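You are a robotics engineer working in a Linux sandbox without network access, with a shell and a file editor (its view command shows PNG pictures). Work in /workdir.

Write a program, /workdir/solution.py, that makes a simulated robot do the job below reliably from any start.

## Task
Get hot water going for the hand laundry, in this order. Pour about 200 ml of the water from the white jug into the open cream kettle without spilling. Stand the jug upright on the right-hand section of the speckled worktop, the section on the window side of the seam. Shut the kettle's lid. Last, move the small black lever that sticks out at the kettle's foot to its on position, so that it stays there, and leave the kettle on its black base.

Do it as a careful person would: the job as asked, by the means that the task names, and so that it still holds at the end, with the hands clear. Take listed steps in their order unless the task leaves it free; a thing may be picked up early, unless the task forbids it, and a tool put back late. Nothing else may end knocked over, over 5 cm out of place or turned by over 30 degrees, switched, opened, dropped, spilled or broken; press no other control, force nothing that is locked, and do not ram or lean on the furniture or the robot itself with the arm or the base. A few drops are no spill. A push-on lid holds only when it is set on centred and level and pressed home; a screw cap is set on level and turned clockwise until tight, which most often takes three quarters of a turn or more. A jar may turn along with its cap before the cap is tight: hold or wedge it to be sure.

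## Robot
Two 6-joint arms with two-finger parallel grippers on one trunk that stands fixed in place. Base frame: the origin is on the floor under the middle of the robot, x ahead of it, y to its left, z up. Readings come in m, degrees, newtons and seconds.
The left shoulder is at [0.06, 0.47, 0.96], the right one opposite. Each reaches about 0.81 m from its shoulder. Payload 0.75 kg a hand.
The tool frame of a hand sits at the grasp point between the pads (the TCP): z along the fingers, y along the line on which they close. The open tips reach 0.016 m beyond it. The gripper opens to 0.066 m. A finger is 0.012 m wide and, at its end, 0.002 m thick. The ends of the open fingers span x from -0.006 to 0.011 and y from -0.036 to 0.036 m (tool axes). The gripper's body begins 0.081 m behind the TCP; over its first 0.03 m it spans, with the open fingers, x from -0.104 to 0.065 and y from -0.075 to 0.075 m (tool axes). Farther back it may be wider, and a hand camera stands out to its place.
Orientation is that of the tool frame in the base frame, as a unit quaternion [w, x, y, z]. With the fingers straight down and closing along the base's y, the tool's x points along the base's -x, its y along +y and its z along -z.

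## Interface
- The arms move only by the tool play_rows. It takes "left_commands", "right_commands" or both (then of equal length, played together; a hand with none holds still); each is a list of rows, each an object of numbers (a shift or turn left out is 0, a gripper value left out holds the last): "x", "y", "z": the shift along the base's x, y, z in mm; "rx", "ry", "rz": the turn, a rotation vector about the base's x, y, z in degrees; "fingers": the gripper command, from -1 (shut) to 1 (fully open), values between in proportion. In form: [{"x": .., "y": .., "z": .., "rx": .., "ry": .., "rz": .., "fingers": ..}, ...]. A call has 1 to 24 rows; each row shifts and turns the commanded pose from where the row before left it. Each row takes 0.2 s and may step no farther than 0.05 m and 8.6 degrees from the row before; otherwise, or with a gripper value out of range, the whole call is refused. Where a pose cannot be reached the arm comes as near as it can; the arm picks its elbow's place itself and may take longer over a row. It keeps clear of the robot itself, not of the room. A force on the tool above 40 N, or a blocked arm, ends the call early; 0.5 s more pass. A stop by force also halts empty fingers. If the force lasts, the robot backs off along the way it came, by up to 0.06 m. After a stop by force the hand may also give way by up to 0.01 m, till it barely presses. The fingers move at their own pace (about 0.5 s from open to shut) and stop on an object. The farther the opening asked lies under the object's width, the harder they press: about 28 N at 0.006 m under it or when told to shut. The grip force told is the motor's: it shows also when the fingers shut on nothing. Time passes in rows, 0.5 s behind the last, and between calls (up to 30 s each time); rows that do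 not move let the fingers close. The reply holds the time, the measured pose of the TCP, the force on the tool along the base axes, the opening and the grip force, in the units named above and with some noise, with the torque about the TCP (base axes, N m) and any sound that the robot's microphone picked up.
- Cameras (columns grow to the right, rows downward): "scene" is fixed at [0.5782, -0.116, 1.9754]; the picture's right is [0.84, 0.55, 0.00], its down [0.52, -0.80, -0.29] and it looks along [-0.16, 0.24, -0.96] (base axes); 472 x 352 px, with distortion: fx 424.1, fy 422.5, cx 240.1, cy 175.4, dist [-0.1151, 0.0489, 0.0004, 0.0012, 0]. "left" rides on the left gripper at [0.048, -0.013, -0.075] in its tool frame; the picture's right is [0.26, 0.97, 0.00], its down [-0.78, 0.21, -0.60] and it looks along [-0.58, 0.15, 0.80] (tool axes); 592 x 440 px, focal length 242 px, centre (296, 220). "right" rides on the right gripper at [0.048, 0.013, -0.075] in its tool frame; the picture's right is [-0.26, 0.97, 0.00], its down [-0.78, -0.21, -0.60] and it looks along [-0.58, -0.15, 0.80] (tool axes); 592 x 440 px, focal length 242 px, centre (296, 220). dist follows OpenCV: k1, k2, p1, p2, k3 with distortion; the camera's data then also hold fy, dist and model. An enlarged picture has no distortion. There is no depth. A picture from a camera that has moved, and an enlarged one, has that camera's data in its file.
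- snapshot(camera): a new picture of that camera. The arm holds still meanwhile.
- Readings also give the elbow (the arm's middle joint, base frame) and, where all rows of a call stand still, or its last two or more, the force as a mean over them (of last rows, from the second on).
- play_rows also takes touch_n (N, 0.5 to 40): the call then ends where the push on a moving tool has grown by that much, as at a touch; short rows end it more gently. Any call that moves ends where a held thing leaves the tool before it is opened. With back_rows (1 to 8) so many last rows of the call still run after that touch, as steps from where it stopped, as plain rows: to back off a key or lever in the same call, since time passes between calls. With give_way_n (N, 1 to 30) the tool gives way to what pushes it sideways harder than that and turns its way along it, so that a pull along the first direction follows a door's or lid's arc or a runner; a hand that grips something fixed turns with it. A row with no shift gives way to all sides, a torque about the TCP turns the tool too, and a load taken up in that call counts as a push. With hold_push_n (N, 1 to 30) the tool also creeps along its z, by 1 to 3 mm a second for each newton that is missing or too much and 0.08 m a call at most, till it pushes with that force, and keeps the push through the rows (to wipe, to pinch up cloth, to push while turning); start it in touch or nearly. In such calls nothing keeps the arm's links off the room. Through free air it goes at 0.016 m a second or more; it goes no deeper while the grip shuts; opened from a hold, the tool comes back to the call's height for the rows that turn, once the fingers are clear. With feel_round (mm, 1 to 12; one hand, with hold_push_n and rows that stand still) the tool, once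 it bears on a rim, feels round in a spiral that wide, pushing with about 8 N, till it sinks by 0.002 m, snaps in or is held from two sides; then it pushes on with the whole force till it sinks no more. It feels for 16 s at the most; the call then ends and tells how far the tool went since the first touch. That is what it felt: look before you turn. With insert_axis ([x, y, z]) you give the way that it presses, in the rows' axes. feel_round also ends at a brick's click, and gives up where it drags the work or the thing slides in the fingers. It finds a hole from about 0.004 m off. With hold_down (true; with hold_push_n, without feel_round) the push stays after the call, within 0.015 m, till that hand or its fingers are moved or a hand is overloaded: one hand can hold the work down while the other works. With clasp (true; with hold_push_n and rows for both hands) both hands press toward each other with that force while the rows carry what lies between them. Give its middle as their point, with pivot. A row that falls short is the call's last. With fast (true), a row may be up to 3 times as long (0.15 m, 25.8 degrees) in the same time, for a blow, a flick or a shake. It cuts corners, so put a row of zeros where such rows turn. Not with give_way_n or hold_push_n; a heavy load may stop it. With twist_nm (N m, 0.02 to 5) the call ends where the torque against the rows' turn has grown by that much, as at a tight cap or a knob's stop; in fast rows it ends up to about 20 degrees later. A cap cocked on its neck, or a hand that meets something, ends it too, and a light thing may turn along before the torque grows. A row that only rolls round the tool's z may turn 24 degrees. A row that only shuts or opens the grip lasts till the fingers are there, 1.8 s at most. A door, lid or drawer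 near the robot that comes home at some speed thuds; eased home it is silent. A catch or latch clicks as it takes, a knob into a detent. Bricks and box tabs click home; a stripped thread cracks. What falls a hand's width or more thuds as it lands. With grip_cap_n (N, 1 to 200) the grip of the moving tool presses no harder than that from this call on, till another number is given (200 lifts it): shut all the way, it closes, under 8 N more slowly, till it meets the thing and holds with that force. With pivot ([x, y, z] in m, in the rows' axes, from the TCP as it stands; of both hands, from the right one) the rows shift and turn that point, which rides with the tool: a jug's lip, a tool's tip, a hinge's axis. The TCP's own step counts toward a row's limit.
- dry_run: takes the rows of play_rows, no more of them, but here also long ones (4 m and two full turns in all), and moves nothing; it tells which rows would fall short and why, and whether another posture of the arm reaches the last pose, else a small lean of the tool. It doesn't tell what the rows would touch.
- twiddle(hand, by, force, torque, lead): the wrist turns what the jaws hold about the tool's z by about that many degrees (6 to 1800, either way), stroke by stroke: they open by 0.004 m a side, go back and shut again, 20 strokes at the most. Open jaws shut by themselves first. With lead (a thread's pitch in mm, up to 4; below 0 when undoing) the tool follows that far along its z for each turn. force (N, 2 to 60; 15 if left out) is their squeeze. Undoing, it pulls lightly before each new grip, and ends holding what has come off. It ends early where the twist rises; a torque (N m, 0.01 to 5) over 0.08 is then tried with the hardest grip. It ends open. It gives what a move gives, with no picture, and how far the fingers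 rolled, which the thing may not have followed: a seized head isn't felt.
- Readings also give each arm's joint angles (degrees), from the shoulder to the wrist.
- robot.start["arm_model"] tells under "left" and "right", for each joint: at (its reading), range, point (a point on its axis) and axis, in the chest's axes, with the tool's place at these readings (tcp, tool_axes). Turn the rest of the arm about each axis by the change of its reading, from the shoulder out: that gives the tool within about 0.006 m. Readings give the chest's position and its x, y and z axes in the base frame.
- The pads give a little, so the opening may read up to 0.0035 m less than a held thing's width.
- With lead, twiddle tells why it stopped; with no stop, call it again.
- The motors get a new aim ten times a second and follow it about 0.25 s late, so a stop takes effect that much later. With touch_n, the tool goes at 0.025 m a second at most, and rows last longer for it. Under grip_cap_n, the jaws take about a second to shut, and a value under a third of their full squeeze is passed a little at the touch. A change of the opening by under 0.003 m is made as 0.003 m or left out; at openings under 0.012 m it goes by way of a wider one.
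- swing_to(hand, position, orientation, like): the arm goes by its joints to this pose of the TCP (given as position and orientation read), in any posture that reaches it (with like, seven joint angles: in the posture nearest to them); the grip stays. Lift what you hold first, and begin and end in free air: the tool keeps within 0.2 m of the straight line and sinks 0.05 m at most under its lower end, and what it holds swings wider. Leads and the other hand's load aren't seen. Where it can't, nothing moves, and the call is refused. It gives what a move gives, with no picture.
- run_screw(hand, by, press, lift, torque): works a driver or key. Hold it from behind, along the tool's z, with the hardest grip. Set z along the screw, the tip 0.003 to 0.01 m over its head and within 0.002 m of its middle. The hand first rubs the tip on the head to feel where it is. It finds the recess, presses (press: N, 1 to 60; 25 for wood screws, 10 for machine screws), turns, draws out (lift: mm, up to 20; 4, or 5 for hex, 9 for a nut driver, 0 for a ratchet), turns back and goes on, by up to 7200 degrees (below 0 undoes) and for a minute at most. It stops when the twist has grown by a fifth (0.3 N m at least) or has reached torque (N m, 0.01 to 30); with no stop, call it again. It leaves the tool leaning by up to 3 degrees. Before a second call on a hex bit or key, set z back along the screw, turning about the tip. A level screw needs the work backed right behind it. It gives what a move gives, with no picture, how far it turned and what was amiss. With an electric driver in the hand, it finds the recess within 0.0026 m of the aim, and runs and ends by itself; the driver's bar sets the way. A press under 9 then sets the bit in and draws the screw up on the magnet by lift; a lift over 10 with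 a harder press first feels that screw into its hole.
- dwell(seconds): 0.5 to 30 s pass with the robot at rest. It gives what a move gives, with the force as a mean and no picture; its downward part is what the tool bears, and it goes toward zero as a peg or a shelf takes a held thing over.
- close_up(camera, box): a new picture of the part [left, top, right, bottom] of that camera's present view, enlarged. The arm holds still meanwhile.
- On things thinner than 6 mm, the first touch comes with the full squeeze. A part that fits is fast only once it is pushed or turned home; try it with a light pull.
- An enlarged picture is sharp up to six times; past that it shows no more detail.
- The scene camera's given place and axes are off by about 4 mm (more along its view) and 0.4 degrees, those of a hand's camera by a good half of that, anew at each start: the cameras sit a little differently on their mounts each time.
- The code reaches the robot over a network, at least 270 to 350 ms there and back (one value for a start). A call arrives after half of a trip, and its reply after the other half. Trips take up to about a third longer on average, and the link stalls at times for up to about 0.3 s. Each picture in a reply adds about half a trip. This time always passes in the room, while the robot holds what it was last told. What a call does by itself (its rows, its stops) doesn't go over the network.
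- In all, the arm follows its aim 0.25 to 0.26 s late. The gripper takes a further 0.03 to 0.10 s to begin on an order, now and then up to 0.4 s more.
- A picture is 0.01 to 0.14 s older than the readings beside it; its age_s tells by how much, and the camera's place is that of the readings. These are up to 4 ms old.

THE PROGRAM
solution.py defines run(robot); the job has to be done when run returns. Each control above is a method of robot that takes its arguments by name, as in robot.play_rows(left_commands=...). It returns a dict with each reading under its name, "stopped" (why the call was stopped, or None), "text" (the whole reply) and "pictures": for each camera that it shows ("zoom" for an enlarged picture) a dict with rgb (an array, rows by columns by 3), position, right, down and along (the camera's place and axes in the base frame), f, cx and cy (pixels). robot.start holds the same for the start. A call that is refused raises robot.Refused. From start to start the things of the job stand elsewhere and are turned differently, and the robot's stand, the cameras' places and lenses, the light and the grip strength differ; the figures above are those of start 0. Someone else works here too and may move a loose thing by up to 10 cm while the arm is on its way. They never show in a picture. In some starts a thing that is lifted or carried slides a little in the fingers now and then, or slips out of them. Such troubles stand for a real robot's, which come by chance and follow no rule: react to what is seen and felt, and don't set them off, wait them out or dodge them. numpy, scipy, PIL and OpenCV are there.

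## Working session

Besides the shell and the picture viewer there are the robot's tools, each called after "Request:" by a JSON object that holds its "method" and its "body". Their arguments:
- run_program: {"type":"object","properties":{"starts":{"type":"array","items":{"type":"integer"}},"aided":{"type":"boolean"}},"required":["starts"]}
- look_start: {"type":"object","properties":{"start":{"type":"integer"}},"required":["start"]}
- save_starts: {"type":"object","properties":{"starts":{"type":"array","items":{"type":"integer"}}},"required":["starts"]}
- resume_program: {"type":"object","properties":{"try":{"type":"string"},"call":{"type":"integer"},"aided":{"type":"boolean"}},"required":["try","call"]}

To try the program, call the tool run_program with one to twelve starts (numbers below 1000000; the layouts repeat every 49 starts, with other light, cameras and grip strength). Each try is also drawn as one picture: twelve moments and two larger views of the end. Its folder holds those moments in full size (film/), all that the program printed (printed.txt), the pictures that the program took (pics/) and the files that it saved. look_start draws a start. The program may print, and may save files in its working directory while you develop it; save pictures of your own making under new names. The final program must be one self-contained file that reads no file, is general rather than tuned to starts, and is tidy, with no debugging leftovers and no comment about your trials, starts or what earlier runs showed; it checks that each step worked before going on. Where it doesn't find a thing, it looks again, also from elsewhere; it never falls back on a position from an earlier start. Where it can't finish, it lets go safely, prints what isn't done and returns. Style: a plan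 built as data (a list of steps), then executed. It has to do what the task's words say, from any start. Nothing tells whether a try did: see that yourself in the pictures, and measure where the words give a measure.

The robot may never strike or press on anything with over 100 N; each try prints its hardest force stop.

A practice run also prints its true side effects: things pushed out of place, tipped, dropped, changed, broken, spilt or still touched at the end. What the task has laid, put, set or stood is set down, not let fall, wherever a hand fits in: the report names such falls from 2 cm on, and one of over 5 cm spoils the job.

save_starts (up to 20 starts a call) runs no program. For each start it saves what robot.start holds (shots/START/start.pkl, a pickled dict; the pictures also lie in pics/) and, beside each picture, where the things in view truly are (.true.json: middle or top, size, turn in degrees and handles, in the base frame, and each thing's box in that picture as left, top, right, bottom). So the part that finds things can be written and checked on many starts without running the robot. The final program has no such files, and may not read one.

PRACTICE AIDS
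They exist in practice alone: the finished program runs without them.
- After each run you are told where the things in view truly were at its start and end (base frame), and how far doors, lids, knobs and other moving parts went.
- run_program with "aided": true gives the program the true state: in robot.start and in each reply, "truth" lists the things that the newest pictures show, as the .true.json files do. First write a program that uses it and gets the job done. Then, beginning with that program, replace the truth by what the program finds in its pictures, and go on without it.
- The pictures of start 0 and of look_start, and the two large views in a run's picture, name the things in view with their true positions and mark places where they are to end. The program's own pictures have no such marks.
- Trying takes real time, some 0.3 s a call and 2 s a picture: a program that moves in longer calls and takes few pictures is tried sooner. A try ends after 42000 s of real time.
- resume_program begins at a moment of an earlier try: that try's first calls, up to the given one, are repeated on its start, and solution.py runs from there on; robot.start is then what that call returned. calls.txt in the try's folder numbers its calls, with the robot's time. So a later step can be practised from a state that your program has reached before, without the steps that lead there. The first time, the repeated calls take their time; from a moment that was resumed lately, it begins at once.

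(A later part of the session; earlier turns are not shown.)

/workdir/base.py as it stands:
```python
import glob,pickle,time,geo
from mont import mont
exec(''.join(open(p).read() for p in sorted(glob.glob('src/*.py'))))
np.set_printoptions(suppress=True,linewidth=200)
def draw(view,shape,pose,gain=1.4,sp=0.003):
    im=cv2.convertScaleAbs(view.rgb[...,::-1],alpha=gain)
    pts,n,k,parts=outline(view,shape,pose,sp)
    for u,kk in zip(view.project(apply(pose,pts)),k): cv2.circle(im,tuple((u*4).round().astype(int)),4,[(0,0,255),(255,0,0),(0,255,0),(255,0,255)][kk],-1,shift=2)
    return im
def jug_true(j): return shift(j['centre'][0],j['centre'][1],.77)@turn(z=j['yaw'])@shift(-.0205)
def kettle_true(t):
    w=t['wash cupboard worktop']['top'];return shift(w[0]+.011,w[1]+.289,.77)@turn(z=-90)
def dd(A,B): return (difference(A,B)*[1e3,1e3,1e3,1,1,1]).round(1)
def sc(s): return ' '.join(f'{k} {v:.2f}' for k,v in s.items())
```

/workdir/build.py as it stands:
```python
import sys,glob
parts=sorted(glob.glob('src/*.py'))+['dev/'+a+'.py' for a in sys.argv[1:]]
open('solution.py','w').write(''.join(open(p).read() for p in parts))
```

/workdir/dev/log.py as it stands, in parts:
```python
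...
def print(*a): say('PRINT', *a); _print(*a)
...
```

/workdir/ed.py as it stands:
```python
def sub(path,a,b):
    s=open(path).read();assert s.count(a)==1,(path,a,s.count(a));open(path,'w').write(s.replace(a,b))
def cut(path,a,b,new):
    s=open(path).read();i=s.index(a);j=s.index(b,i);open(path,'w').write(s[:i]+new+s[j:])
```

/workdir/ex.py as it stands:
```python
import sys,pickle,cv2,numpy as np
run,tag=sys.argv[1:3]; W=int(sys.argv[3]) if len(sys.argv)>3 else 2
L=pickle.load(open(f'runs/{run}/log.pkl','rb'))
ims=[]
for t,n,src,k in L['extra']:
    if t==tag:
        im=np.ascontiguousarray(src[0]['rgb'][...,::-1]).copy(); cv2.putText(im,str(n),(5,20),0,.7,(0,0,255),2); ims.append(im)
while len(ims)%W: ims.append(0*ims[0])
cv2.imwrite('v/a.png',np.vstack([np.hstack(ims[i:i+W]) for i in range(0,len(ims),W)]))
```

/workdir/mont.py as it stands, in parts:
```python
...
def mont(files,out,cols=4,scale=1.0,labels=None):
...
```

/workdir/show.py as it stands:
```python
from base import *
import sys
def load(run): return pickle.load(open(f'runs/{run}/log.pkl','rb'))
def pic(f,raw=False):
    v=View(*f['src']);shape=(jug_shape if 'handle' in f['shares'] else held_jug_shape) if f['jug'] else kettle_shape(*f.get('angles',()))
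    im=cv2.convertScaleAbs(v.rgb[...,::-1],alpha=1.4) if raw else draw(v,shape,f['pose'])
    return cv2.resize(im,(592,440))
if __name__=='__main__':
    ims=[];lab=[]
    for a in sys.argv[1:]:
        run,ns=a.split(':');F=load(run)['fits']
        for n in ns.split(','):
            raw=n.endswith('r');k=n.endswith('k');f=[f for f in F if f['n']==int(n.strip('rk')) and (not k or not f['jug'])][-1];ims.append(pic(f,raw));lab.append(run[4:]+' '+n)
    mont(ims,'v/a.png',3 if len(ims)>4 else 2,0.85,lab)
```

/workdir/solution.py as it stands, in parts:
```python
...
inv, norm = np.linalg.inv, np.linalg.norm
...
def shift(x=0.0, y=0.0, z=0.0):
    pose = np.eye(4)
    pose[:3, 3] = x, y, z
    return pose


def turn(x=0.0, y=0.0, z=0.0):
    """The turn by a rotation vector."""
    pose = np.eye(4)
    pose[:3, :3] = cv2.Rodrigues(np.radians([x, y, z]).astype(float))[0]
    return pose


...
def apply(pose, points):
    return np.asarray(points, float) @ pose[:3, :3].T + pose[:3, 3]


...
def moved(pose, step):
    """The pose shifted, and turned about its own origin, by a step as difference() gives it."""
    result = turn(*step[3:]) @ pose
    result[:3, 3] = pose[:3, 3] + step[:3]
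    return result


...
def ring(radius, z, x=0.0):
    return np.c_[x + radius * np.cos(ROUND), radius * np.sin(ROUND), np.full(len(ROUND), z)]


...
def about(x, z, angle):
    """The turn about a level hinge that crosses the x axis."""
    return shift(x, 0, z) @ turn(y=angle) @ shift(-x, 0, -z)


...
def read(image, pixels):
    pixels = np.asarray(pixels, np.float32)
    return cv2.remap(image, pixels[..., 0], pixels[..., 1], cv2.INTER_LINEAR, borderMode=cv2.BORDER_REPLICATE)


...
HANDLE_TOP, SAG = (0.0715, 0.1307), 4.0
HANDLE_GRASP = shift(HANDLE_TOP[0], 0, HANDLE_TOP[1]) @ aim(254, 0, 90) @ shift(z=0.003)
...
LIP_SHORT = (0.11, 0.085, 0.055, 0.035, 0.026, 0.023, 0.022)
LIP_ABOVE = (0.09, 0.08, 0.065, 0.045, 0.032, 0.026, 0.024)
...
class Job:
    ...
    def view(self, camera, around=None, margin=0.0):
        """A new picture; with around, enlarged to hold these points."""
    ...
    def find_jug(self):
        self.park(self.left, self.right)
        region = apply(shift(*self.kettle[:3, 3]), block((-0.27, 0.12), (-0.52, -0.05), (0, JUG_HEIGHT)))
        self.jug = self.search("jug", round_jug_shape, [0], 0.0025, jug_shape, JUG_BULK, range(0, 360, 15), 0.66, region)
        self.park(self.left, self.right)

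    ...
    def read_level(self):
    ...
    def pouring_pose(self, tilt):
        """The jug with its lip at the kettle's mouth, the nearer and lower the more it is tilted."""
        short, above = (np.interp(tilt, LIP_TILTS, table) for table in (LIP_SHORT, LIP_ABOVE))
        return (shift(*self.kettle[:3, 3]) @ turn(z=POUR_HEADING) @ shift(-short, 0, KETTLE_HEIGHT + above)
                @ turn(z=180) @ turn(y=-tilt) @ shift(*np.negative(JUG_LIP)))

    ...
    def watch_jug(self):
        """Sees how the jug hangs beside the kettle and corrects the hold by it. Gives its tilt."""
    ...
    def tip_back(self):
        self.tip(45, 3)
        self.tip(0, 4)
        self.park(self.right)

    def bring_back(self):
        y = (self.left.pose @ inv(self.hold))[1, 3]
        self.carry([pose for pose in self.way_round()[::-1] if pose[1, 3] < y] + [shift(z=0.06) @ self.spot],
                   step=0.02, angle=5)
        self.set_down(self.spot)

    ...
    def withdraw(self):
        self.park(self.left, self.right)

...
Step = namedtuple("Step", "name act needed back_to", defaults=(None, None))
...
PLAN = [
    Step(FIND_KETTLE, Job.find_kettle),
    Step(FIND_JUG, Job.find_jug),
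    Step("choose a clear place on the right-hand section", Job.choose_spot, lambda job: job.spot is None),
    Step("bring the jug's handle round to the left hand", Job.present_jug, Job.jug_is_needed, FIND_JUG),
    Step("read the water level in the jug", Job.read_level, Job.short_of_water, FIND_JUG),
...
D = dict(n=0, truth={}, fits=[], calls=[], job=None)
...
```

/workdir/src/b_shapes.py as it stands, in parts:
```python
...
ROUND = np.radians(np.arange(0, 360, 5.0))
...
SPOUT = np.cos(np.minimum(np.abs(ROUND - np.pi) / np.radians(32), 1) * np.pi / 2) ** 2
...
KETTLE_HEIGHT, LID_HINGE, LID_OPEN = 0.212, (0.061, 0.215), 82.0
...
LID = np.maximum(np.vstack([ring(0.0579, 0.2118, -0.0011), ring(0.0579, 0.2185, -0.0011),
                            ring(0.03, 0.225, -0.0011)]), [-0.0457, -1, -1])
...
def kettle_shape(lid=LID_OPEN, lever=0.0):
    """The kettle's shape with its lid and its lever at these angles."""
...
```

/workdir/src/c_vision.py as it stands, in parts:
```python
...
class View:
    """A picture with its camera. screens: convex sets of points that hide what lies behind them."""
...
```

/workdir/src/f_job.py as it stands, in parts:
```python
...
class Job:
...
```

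View /workdir/v/a.png

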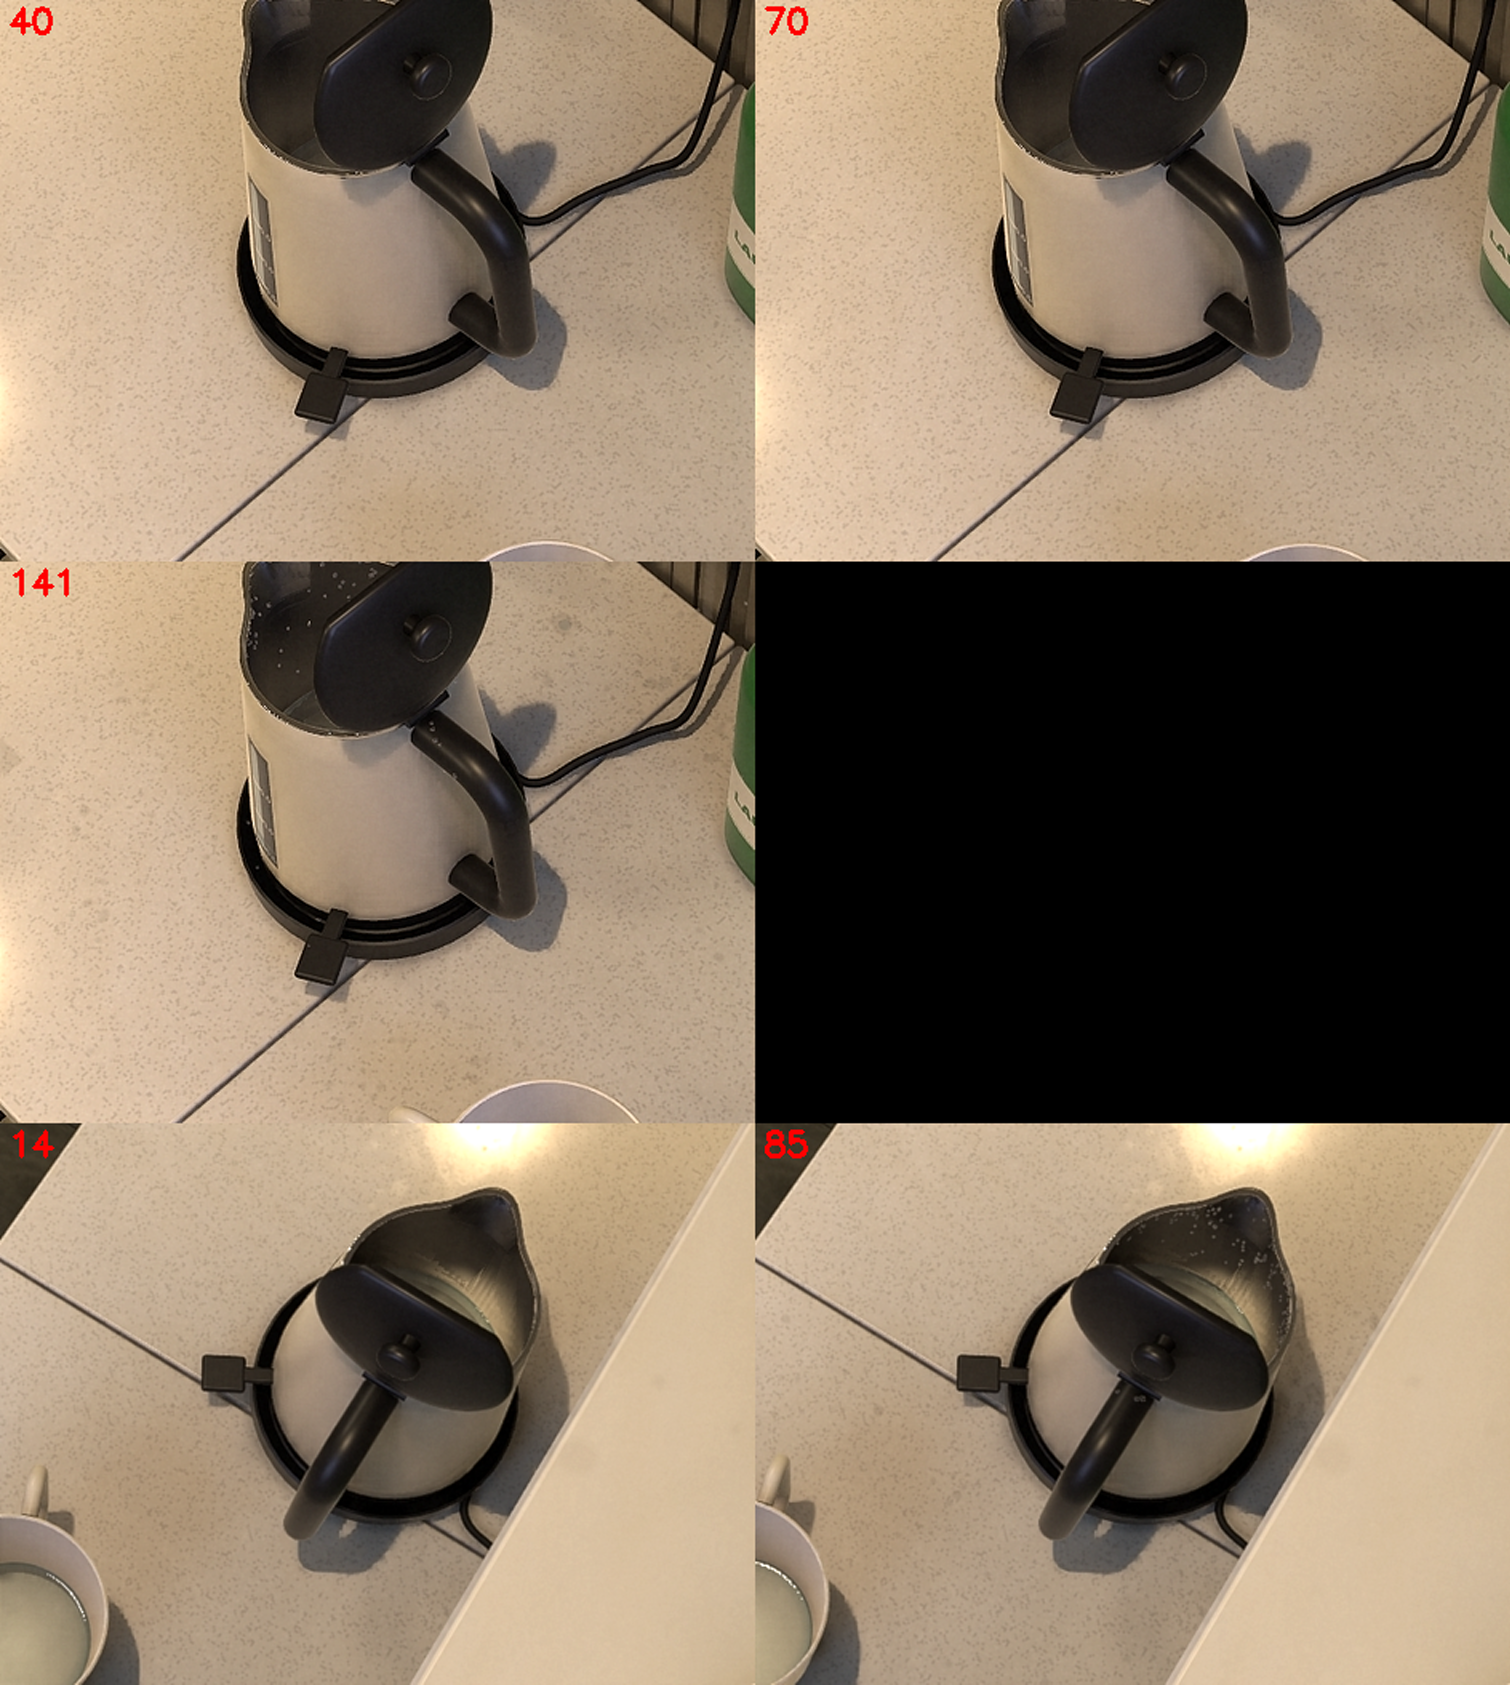

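```bash
cd /workdir && cat > wet.py <<'EOF'
import sys,pickle,cv2,numpy as np
def floors(run): return [e for e in pickle.load(open(f'runs/{run}/log.pkl','rb'))['extra'] if e[0]=='floor']
def L(e): return np.log(e[2][0]['rgb'].astype(np.float32).mean(2)+5)
def wet(a,b):
    d=L(b)-L(a);d=cv2.GaussianBlur(d,(0,0),1.3);d=d-cv2.medianBlur((d*400+128).clip(0,255).astype(np.uint8),31).astype(np.float32)/400+128/400
    ok=cv2.erode(((L(a)>np.log(110))&(L(b)>np.log(100))).astype(np.uint8),np.ones((7,7)))>0
    d=-d*ok;m=d>0.018
    return (d*m).sum(),cv2.connectedComponents(m.astype(np.uint8))[0]-1,np.clip(d*3000,0,255).astype(np.uint8)
if __name__=='__main__':
    ref=floors(sys.argv[1])[-2];ims=[]
    for r in sys.argv[1:]:
        s,n,im=wet(ref,floors(r)[-1]);print(r,round(s,1),n);cv2.putText(im,r,(5,20),0,.6,255,1);ims.append(im)
    while len(ims)%3: ims.append(0*ims[0])
    cv2.imwrite('v/a.png',np.vstack([np.hstack(ims[i:i+3]) for i in range(0,len(ims),3)]))
EOF
python wet.py 015_start5; grep -nE 'watch|tip|carry' runs/015_start5/dev.txt | grep -v match | cut -c1-260; tail -3 runs/015_start5/calls.txt
```

```text
015_start5 129.8 93
88:85       . ['carry', 'pour'] 24 l p [ 361.  433. 1057.] lag [-44.5 -45.6   4.2   1.1   1.8  -8.4] F [-1. -3. -2.] w 0.0073
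89:86       . ['carry', 'pour'] 4 l p [ 400.  483. 1048.] lag [-6.3  4.5 -4.4  0.9  2.2 -0.3] F [-14.   2.  -3.] w 0.0073
94:89 watch 4.7 est [0.414 0.443 0.992] 130 4.7 true ([0.423, 0.454, 0.984], 130.0, 4, [0.906, 1.062]) l p [ 400.  483. 1048.] lag [-6.3  4.5 -4.4  0.9  2.2 -0.3] F [-14.   2.  -3.] w 0.0073
95:90       . ['tip', 'tip'] 9 l p [ 443.  453. 1088.] lag [ -2.1   2.2 -10.5   0.7   2.8  -0.2] F [ -4.   3. -11.] w 0.0073
101:91 watch 20.6 est [0.449 0.429 1.015] 130 20.6 true ([0.453, 0.438, 1.013], 129.0, 21, [0.916, 1.11]) l p [ 443.  453. 1088.] lag [ -2.1   2.2 -10.5   0.7   2.8  -0.2] F [ -4.   3. -11.] w 0.0073
102:92       . ['tip', 'tip'] 8 l p [ 471.  410. 1133.] lag [-3.4  2.1 -4.5 -0.   1.9 -0.4] F [-10.  10.  -7.] w 0.0073
105:93 watch 41.0 est [0.464 0.416 1.055] 130 41.0 true ([0.465, 0.414, 1.054], 128.0, 42, [0.946, 1.162]) l p [ 471.  410. 1133.] lag [-3.4  2.1 -4.5 -0.   1.9 -0.4] F [-10.  10.  -7.] w 0.0073
106:94       . ['tip', 'tip'] 8 l p [ 498.  369. 1123.] lag [-1.8  3.3 -7.2 -0.4  2.1 -0.1] F [-11.  10.  -7.] w 0.0071
109:95 watch 55.1 est [0.476 0.379 1.05 ] 130 55.1 true ([0.481, 0.385, 1.047], 127.0, 55, [0.939, 1.155]) l p [ 498.  369. 1123.] lag [-1.8  3.3 -7.2 -0.4  2.1 -0.1] F [-11.  10.  -7.] w 0.0071
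110:96       . ['tip', 'tip'] 24 l p [ 512.  366. 1127.] lag [ -9.2  11.6 -11.1  -4.3  -1.3   0.4] F [-11.   8.  -7.] w 0.0071
111:97       . ['tip', 'tip'] 15 l p [ 519.  357. 1131.] lag [-2.1  2.  -7.5 -1.   1.7  0.3] F [-12.  11.  -8.] w 0.0071
114:100 watch 64.6 est [0.489 0.379 1.061] 130 64.6 true ([0.493, 0.38, 1.059], 124.0, 64, [0.953, 1.165]) l p [ 519.  357. 1131.] lag [-2.1  2.  -7.5 -1.   1.7  0.3] F [-12.  11.  -8.] w 0.0071
115:101       . ['tip', 'tip'] 21 l p [ 526.  344. 1137.] lag [-0.4  1.5 -5.7 -0.7  1.2  0.5] F [-13.  11.  -7.] w 0.0071
118:104 watch 70.6 est [0.492 0.372 1.071] 132 70.6 true ([0.496, 0.374, 1.068], 123.0, 70, [0.967, 1.17]) l p [ 526.  344. 1137.] lag [-0.4  1.5 -5.7 -0.7  1.2  0.5] F [-13.  11.  -7.] w 0.0071
119:105       . ['tip', 'tip'] 12 l p [ 529.  340. 1138.] lag [-0.3  1.  -4.8 -0.7  1.3  0.2] F [-11.  10.  -7.] w 0.0069
122:108 watch 74.0 est [0.491 0.367 1.074] 130 74.0 true ([0.496, 0.371, 1.072], 119.0, 74, [0.972, 1.172]) l p [ 529.  340. 1138.] lag [-0.3  1.  -4.8 -0.7  1.3  0.2] F [-11.  10.  -7.] w 0.0069
125:110 watch 73.4 est [0.491 0.37  1.074] 130 73.4 true ([0.496, 0.371, 1.072], 119.0, 74, [0.972, 1.172]) l p [ 529.  340. 1138.] lag [-0.3  1.  -4.8 -0.7  1.3  0.2] F [-11.  10.  -7.] w 0.0069
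126:111       . ['tip', 'tip'] 12 l p [ 482.  395. 1123.] lag [  2.8  -4.2 -10.7   0.3   2.9  -0. ] F [ 12. -10.  -1.] w 0.0069
127:112       . ['tip', 'tip'] 12 l p [ 412.  481. 1075.] lag [-1.1  0.2  1.8 -0.   1.1 -0.8] F [ 0. -1.  7.] w 0.0069
130:115       . ['carry', 'bring_back'] 24 l p [403.  96. 976.] lag [-17.9  34.8  10.4   0.7   1.2   1.6] F [-6. 12.  2.] w 0.0063
131:116       . ['carry', 'bring_back'] 2 l p [419.  67. 962.] lag [-2.2  5.9 -4.2  1.3  1.3 -0.2] F [-8. 13.  3.] w 0.0063
166 334.1 s play_rows
167 334.4 s snapshot
168 340.1 s play_rows
```

View /workdir/v/a.png

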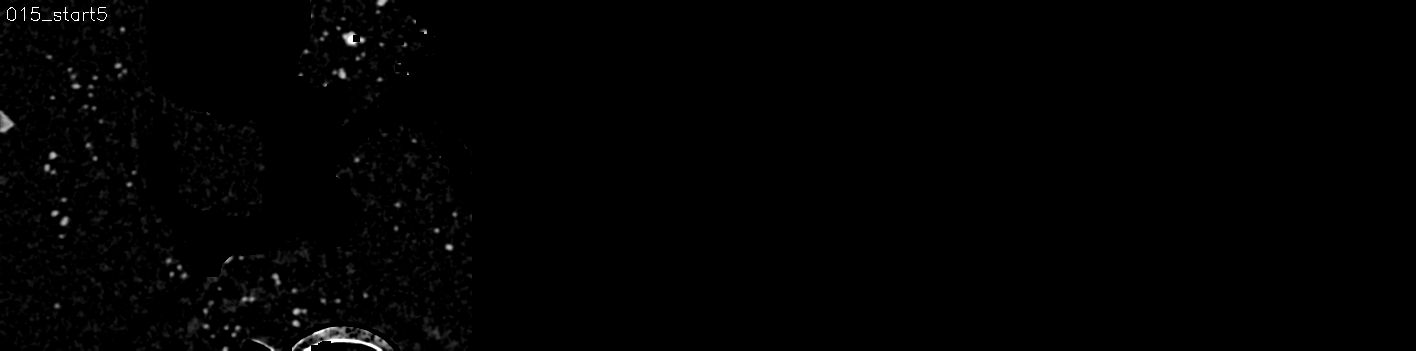

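```bash
cd /workdir && python - <<'EOF'
import pickle,numpy as np
L=pickle.load(open('runs/015_start5/log.pkl','rb'))
np.set_printoptions(precision=5,suppress=True)
print(repr(L['state']['kettle'][:3,3]),np.degrees(np.arctan2(L['state']['kettle'][1,0],L['state']['kettle'][0,0])),L['state']['spot'][:3,3])
print([ (c[0],c[1]) for c in L['calls'] if 92<c[0]<98])
EOF
sed -n 93,98p runs/015_start5/calls.txt; grep -E 'level|seized' runs/015_start5/dev.txt | grep -v '\.  *\[' | cut -c1-200
```

```text
array([0.56827, 0.28013, 0.77   ]) -89.65488989200645 [ 0.43  -0.007  0.77 ]
[(94, 'play_rows'), (96, 'play_rows'), (97, 'play_rows')]
93 187.2 s close_up
94 190.1 s play_rows
95 190.5 s close_up
96 196.7 s play_rows
97 200.6 s play_rows
98 201.0 s close_up
16 seized l p [416.   1. 891.] lag [-2.   2.5 -5.3  0.1  1.1 -0.1] F [-1.  2.  3.] w 0.0059 ([0.36, 0.019, 0.844], 90.0, 2, [0.769, 0.919])
35   match jug read_level [ 5.1  4.6 -2.9  0.9  0.1  2.5] all 0.88 body 0.79 handle 0.81 rim 1.00
35   level 41.8 292
38   match jug read_level [-1.  -6.4 -5.3 -0.4  0.8 -1.7] all 0.69 body 0.57 handle 0.34 rim 0.95
38   level 41.8 292
53 seized l p [421.  47. 909.] lag [-0.6  1.6  2.  -1.1  0.7 -0.8] F [-0. -0.  6.] w 0.0147 ([0.428, 0.007, 0.843], 107.0, 0, [0.77, 0.916])
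65   match jug read_level [ 5.   4.9 -3.   0.9  0.1  3.1] all 0.87 body 0.73 handle 0.85 rim 1.00
65   level 41.5 290
68   match jug read_level [-1.2 -6.7 -5.1 -0.4  0.9 -1.3] all 0.75 body 0.61 handle 0.53 rim 0.96
68   level 41.5 290
83 seized l p [417.  46. 911.] lag [-1.5  1.4  0.2  0.2  1.  -0.7] F [ 1. -3.  3.] w 0.0073 ([0.428, 0.01, 0.847], 107.0, 4, [0.769, 0.925])
136   match jug read_level [ 5.2  5.1 -3.2  0.9  0.1  2.6] all 0.87 body 0.78 handle 0.78 rim 1.00
136   level 14.5 81
139   match jug read_level [-1.2 -6.8 -5.3 -0.4  0.9 -2.2] all 0.80 body 0.63 handle 0.72 rim 0.97
139   level 14.8 83
```

```bash
cd /workdir && cat > dev/exp.py <<'EOF'
D['extra'] = []
def shot(s, tag, camera, around, margin):
    v = s.view(camera, around, margin); D['extra'].append((tag, D['n'], v.src, s.kettle))
def floor(s): shot(s, 'floor', 'scene', apply(s.kettle, ring(0.2, 0)), 0.0)
def setup(s):
    s.kettle = shift(.56827, .28013, .77) @ turn(z=-89.655); s.spot = shift(.43, -.007, .77) @ turn(z=105); s.jug = s.spot
    s.holder = s.left; s.hold = inv(s.pouring_pose(55)) @ s.left.pose; s.foot_level = 0.777
    s.hold = about(*HANDLE_TOP, SAG) @ HANDLE_GRASP
    s.left.command = moved(s.left.pose, -np.array([-1.8, 3.3, -7.2, -.4, 2.1, -.1]) * [1e-3, 1e-3, 1e-3, 1, 1, 1])
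    s.first_ml = s.now_ml = 290
    s.watch_jug(); s.watch_jug()
def pour(s):
    global LIP_ABOVE, LIP_SHORT
    VARIANT
    s.tip_back()
def done(s):
    s.bring_back(); s.withdraw(); floor(s); s.find_jug(); s.read_level()
PLAN[:] = [Step('setup', setup), Step('pour', pour), Step('done', done)]
TRIES = 1
EOF
cat > mkexp.py <<'EOF'
import sys,os
os.system('python build.py log exp');s=open('solution.py').read();open('solution.py','w').write(s.replace('VARIANT',sys.argv[1]))
EOF
python mkexp.py "s.tip(74, 0.35); s.watch_jug(); s.robot.dwell(seconds=4)"
```

```text
(no output)
```

Request:
{"method": "resume_program", "body": {"try": "015_start5", "call": 95, "aided": true}}

```text
start 5: the program ran to its end; ended at 286 s after 42 calls; force stops 0; side effects: none; picture: runs/016_start5/film.png
truly, at the start (base frame, m): white jug middle [0.358, 0.018, 0.843], turned 91.0 degrees; kettle middle [0.57, 0.246, 0.884], turned -90.0 degrees; wash cupboard worktop top [0.559, -0.012, 0.77], turned -90.0 degrees; kettle lid middle [0.571, 0.224, 1.042], turned to 81.8 degrees (shut 0.0, open 82.0); kettle switch middle [0.473, 0.222, 0.808], turned to 0.0 degrees (shut 0.0, open 14.0)
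truly, at the end (base frame, m): white jug middle [0.432, 0.017, 0.843], turned 95.0 degrees; kettle middle [0.57, 0.246, 0.884], turned -90.0 degrees; wash cupboard worktop top [0.559, -0.012, 0.77], turned -90.0 degrees; kettle lid middle [0.571, 0.224, 1.042], turned to 81.8 degrees (shut 0.0, open 82.0); kettle switch middle [0.473, 0.222, 0.808], turned to 0.0 degrees (shut 0.0, open 14.0)
truly, parts that move: kettle lid turns from 0 (shut) to 82 (open) degrees: 81.8 at the start, 81.8 to 81.8 on the way, 81.8 at the end; kettle switch turns from 0 (shut) to 14 (open) degrees: 0 at the start, 0 to 0 on the way, 0 at the end; wash cupboard drawer slides from 0 (shut) to 415 (open) mm: 0 at the start, 0 to 0 on the way, 0 at the end; shampoo bottle flip lid turns from 0 (shut) to 150 (open) degrees: -0 at the start, -0 to -0 on the way, -0 at the end; shower gel bottle flip lid turns from 0 (shut) to 150 (open) degrees: -0 at the start, -0 to -0 on the way, -0 at the end; spray bottle trigger turns from 0 (shut) to 20 (open) degrees: -0 at the start, -0 to -0 on the way, -0 at the end; top drawer unit drawer slides from 0 (shut) to 415 (open) mm: 0 at the start, 0 to 0 on the way, 0 at the end
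Done: 196 ml poured, jug stood down, lid shut, kettle on.
ml 290 94
```

```bash
cd /workdir && python ed.py && python - <<'EOF'
from ed import *
sub('wet.py',"    d=-d*ok;","    ok[-30:,280:400]=0;ok[:,:16]=0\n    d=-d*ok;")
EOF
python wet.py 015_start5 016_start5; grep -E 'watch|level' runs/016_start5/dev.txt | grep -v match | cut -c1-160; python mkexp.py "LIP_ABOVE = (0.09, 0.08, 0.065, 0.04, 0.024, 0.016, 0.012); s.tip(56, 0.35); s.watch_jug(); s.tip(74, 0.35); s.watch_jug(); shot(s, 'flow', 'right', apply(s.kettle, KETTLE_MOUTH), 0.045); s.robot.dwell(seconds=4)"
```

```text
015_start5 68.9 89
016_start5 60.0 33
1 watch 54.1 est [0.478 0.386 1.049] 129 54.1 true ([0.481, 0.385, 1.047], 127.0, 55, [0.939, 1.155]) l p [ 498.  369. 1123.] lag [-1.8  3.3 -7.2 -0.4  2.1 -0.1
2 watch 53.7 est [0.477 0.387 1.05 ] 129 53.7 true ([0.481, 0.385, 1.047], 127.0, 55, [0.939, 1.155]) l p [ 498.  369. 1123.] lag [-1.8  3.3 -7.2 -0.4  2.1 -0.1
6 watch 73.0 est [0.493 0.365 1.073] 131 73.0 true ([0.497, 0.365, 1.07], 122.0, 73, [0.971, 1.169]) l p [ 529.  333. 1136.] lag [-2.1  2.4 -5.1 -0.7  1.6  0.2]
34       . ['travel', 'read_level'] 18 l p [ 366.   60. 1032.] lag [-3.2  6.3 -4.5  0.6  0.8 -0.2] F [-11.  15.  -6.] w 0.0655
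35   level 16.0 92
37       . ['travel', 'read_level'] 18 r p [ 370.  -54. 1040.] lag [ 0.8  1.   3.   0.3  0.3 -0.1] F [-11. -16.  -6.] w 0.0659
38   level 16.5 96
```

Request:
{"method": "resume_program", "body": {"try": "015_start5", "call": 95, "aided": true}}

```text
start 5: the program ran to its end; ended at 290 s after 45 calls; force stops 0; side effects: none; picture: runs/017_start5/film.png
truly, at the start (base frame, m): white jug middle [0.358, 0.018, 0.843], turned 91.0 degrees; kettle middle [0.57, 0.246, 0.884], turned -90.0 degrees; wash cupboard worktop top [0.559, -0.012, 0.77], turned -90.0 degrees; kettle lid middle [0.571, 0.224, 1.042], turned to 81.8 degrees (shut 0.0, open 82.0); kettle switch middle [0.473, 0.222, 0.808], turned to 0.0 degrees (shut 0.0, open 14.0)
truly, at the end (base frame, m): white jug middle [0.424, 0.011, 0.843], turned 106.0 degrees; kettle middle [0.57, 0.246, 0.884], turned -90.0 degrees; wash cupboard worktop top [0.559, -0.012, 0.77], turned -90.0 degrees; kettle lid middle [0.571, 0.224, 1.042], turned to 81.8 degrees (shut 0.0, open 82.0); kettle switch middle [0.473, 0.222, 0.808], turned to 0.0 degrees (shut 0.0, open 14.0)
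truly, parts that move: kettle lid turns from 0 (shut) to 82 (open) degrees: 81.8 at the start, 81.8 to 81.8 on the way, 81.8 at the end; kettle switch turns from 0 (shut) to 14 (open) degrees: 0 at the start, 0 to 0 on the way, 0 at the end; spray bottle trigger turns from 0 (shut) to 20 (open) degrees: -0 at the start, -0 to -0 on the way, -0 at the end; top drawer unit drawer slides from 0 (shut) to 415 (open) mm: 0 at the start, 0 to 0 on the way, 0 at the end; wash cupboard drawer slides from 0 (shut) to 415 (open) mm: 0 at the start, 0 to 0 on the way, 0 at the end; shampoo bottle flip lid turns from 0 (shut) to 150 (open) degrees: -0 at the start, -0 to -0 on the way, -0 at the end; shower gel bottle flip lid turns from 0 (shut) to 150 (open) degrees: -0 at the start, -0 to -0 on the way, -0 at the end
Done: 228 ml poured, jug stood down, lid shut, kettle on.
ml 290 62
```

```bash
cd /workdir && python wet.py 015_start5 016_start5 017_start5; grep -E 'watch|level ' runs/017_start5/dev.txt | grep -v match | cut -c1-160; ls -ld --time-style=full-iso runs/01[1-7]* | cut -c30-
```

```text
015_start5 68.9 89
016_start5 60.0 33
017_start5 4.0 10
1 watch 53.7 est [0.47  0.369 1.051] 129 53.7 true ([0.481, 0.385, 1.047], 127.0, 55, [0.939, 1.155]) l p [ 498.  369. 1123.] lag [-1.8  3.3 -7.2 -0.4  2.1 -0.1
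2 watch 53.7 est [0.478 0.388 1.049] 129 53.7 true ([0.481, 0.385, 1.047], 127.0, 55, [0.939, 1.155]) l p [ 498.  369. 1123.] lag [-1.8  3.3 -7.2 -0.4  2.1 -0.1
4 watch 55.2 est [0.479 0.388 1.047] 130 55.2 true ([0.48, 0.384, 1.045], 128.0, 57, [0.938, 1.153]) l p [ 499.  366. 1120.] lag [-2.2  2.4 -6.7 -0.4  2.   0.2]
8 watch 72.9 est [0.493 0.371 1.064] 132 72.9 true ([0.495, 0.366, 1.06], 126.0, 75, [0.963, 1.157]) l p [ 528.  331. 1125.] lag [-1.7  2.6 -5.7 -0.4  1.4  0.5]
38   level 11.8 60
41   level 12.2 64
 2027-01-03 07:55:09.222119392 +0000 runs/011_start0
 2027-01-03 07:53:51.774116561 +0000 runs/011_start3
 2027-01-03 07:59:11.922128263 +0000 runs/011_start5
 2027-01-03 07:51:22.694111113 +0000 runs/011_start7
 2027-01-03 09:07:45.318278604 +0000 runs/012_start0
 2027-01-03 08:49:07.250237739 +0000 runs/012_start2
 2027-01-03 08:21:30.458177185 +0000 runs/012_start5
 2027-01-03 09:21:15.574308218 +0000 runs/013_start2
 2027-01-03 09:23:43.642313630 +0000 runs/013_start5
 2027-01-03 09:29:20.638325947 +0000 runs/014_start0
 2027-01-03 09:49:26.958370037 +0000 runs/015_start0
 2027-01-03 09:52:33.254376846 +0000 runs/015_start5
 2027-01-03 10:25:27.382448999 +0000 runs/016_start5
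 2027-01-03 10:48:25.806499379 +0000 runs/017_start5
```

View /workdir/v/a.png

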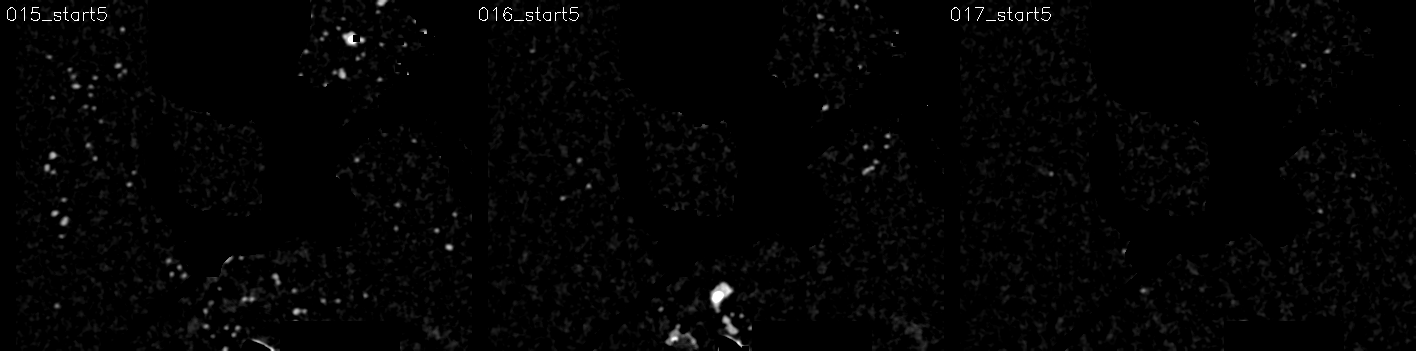

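```bash
cd /workdir && grep -E 'match' runs/017_start5/dev.txt | head -12 | cut -c1-200; python - <<'EOF'
from show import *
L=load('017_start5');print([(f['n'],f['jug']) for f in L['fits']])
print([e[:2] for e in L['extra']])
ims=[]
for f in L['fits']:
    if f['n'] in (1,2,4,8) and not f['jug']:
        v=View(*f['src']);ims.append(draw(v,kettle_shape(),f['pose']))
mont(ims,'v/a.png',2,1.2)
EOF
```

```text
1   match kettle new [  6.1  -6.5 -12.5   0.5   0.5  -1.3] all 0.64 base 0.40 body 0.84 gauge 0.99 handle 0.47 lever 0.91 lid 0.32 mouth 0.62
1   match jug new [-20.6  -6.7   5.9   1.6   2.8   1.5] all 0.59 body 0.71 rim 0.47
2   match kettle new [  6.   -6.6 -12.3   0.5   0.5  -1.2] all 0.63 base 0.39 body 0.83 gauge 0.99 handle 0.47 lever 0.90 lid 0.39 mouth 0.57
2   match jug new [10.6 20.6 -1.8  0.9 -1.  -1.9] all 0.63 body 0.70 rim 0.54
4   match kettle new [  6.3  -6.2 -11.7   0.8   0.1  -1.2] all 0.62 base 0.47 body 0.82 gauge 0.99 handle 0.46 lever 0.75 lid 0.39 mouth 0.43
4   match jug new [ 1.7  0.4 -1.3 -0.6 -0.3  0.2] all 0.61 body 0.65 rim 0.57
8   match kettle new [  6.6  -6.6 -12.8   0.3   0.4  -1.7] all 0.64 base 0.47 body 0.85 gauge 0.99 handle 0.47 lever 0.82 lid 0.39 mouth 0.49
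8   match jug new [-1.6 -0.8 -1.3 -0.8 -0.1  1.5] all 0.58 body 0.72 rim 0.43
36   match jug search [ 0.5  0.8 -1.3  0.1 -0.1  1. ] all 0.91 body 0.78 handle 0.93 rim 0.98
38   match jug read_level [ 5.7  4.7 -3.   0.8  0.   3. ] all 0.86 body 0.79 handle 0.77 rim 0.99
41   match jug read_level [-1.5 -6.8 -4.9 -0.5  0.9 -1.9] all 0.77 body 0.59 handle 0.60 rim 0.98
[(1, False), (1, True), (2, False), (2, True), (4, False), (4, True), (8, False), (8, True), (36, True), (38, True), (41, True)]
[('flow', 9), ('floor', 34)]
```

View /workdir/v/a.png

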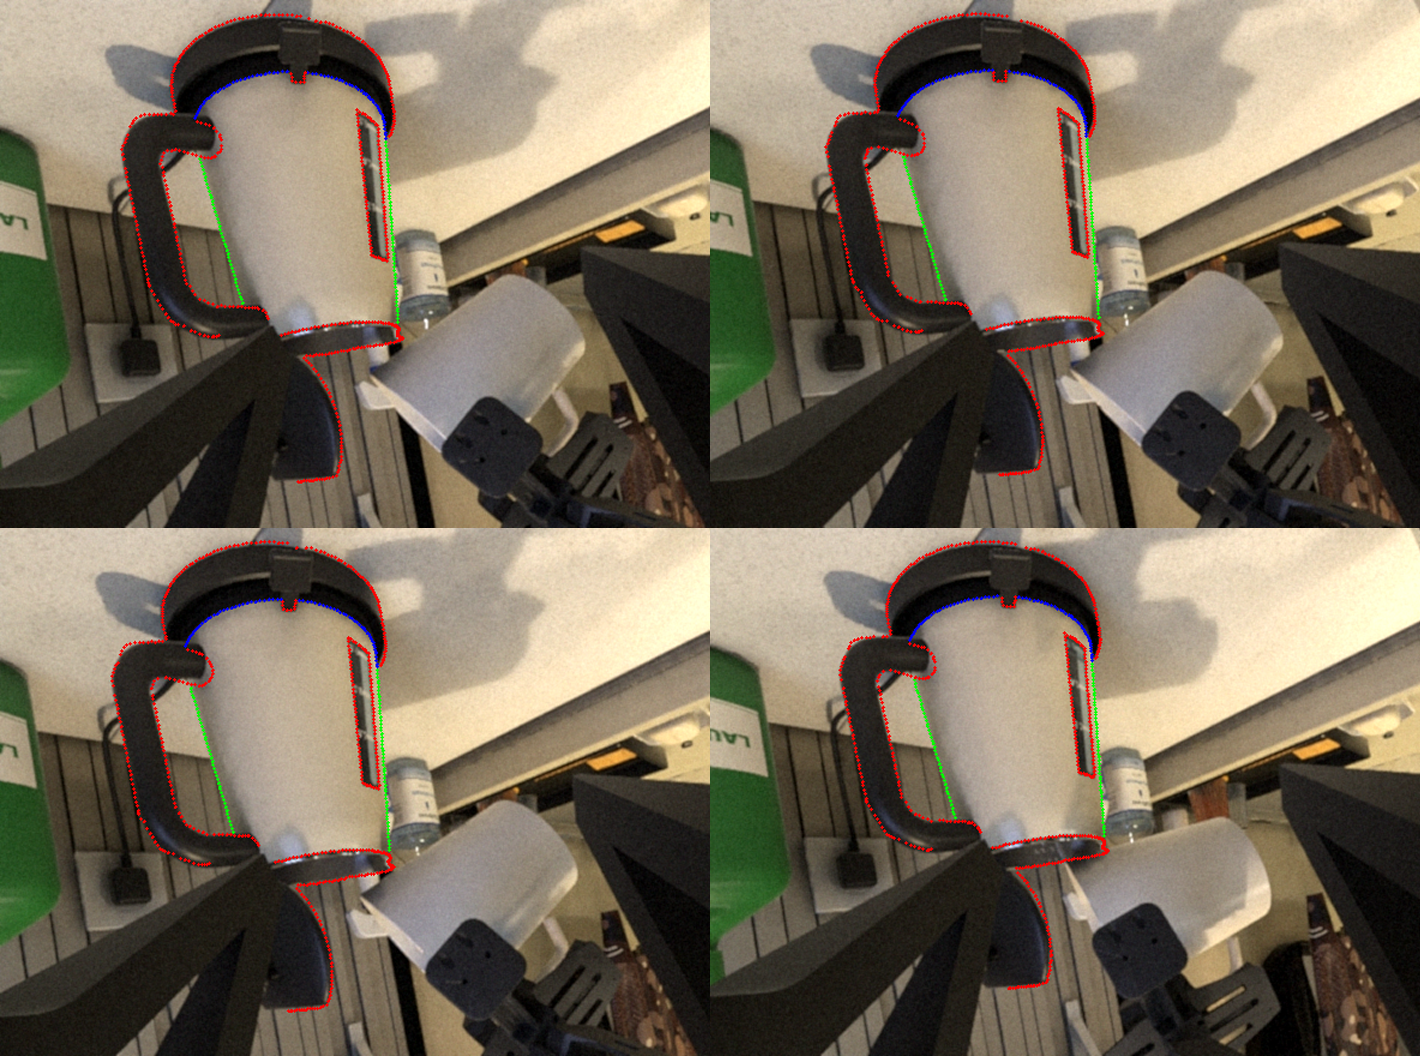

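```bash
cd /workdir && cat > t19.py <<'EOF'
from show import *
from scipy.spatial import cKDTree
L=load('017_start5');ims=[]
for f in L['fits']:
    if f['n'] in (1,4,8) and f['jug']:
        v=View(*f['src']);im=draw(v,held_jug_shape,f['pose']);ims.append(cv2.resize(im[190:420,280:520],None,fx=2.2,fy=2.2,interpolation=cv2.INTER_CUBIC))
mont(ims,'v/a.png',3,1)
zs=np.arange(0,.1451,.002)
J=np.vstack([ring(0.0505+(0.0601-.0505)*z/.143+0.0111*SPOUT*np.clip((z-.095)/.05,0,1),z) for z in zs])
sp=np.clip(1-np.abs(np.degrees(ROUND)-180)/37,0,1)
K=np.vstack([ring(0.0593+0.021*sp,KETTLE_HEIGHT),ring(0.0600+0.02*sp,KETTLE_HEIGHT-.004)])
LD=apply(about(*LID_HINGE,82),LID)
job=Job.__new__(Job);job.kettle=turn(z=-90)
T=cKDTree(apply(job.kettle,K));TL=cKDTree(apply(job.kettle,LD))
for tab in [LIP_ABOVE,(0.09,0.08,0.065,0.04,0.024,0.016,0.012),(0.09,0.08,0.06,0.04,0.027,0.019,0.013)]:
    LIP_ABOVE=tab;import base;base.LIP_ABOVE=tab
    print([(t,round(1e3*T.query(apply(job.pouring_pose(t),J))[0].min()),round(1e3*TL.query(apply(job.pouring_pose(t),J))[0].min())) for t in (0,22,32,42,50,55,60,65,70,75,80)])
EOF
python t19.py
```

```text
[(0, 63, 128), (22, 65, 106), (32, 57, 93), (42, 45, 78), (50, 30, 63), (55, 26, 58), (60, 22, 52), (65, 22, 48), (70, 22, 44), (75, 25, 40), (80, 27, 36)]
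[(0, 63, 128), (22, 65, 106), (32, 57, 93), (42, 44, 78), (50, 25, 63), (55, 20, 58), (60, 14, 53), (65, 13, 50), (70, 12, 46), (75, 14, 42), (80, 15, 37)]
[(0, 63, 128), (22, 65, 106), (32, 55, 93), (42, 41, 78), (50, 25, 63), (55, 21, 58), (60, 17, 53), (65, 16, 49), (70, 15, 45), (75, 16, 41), (80, 17, 37)]
```

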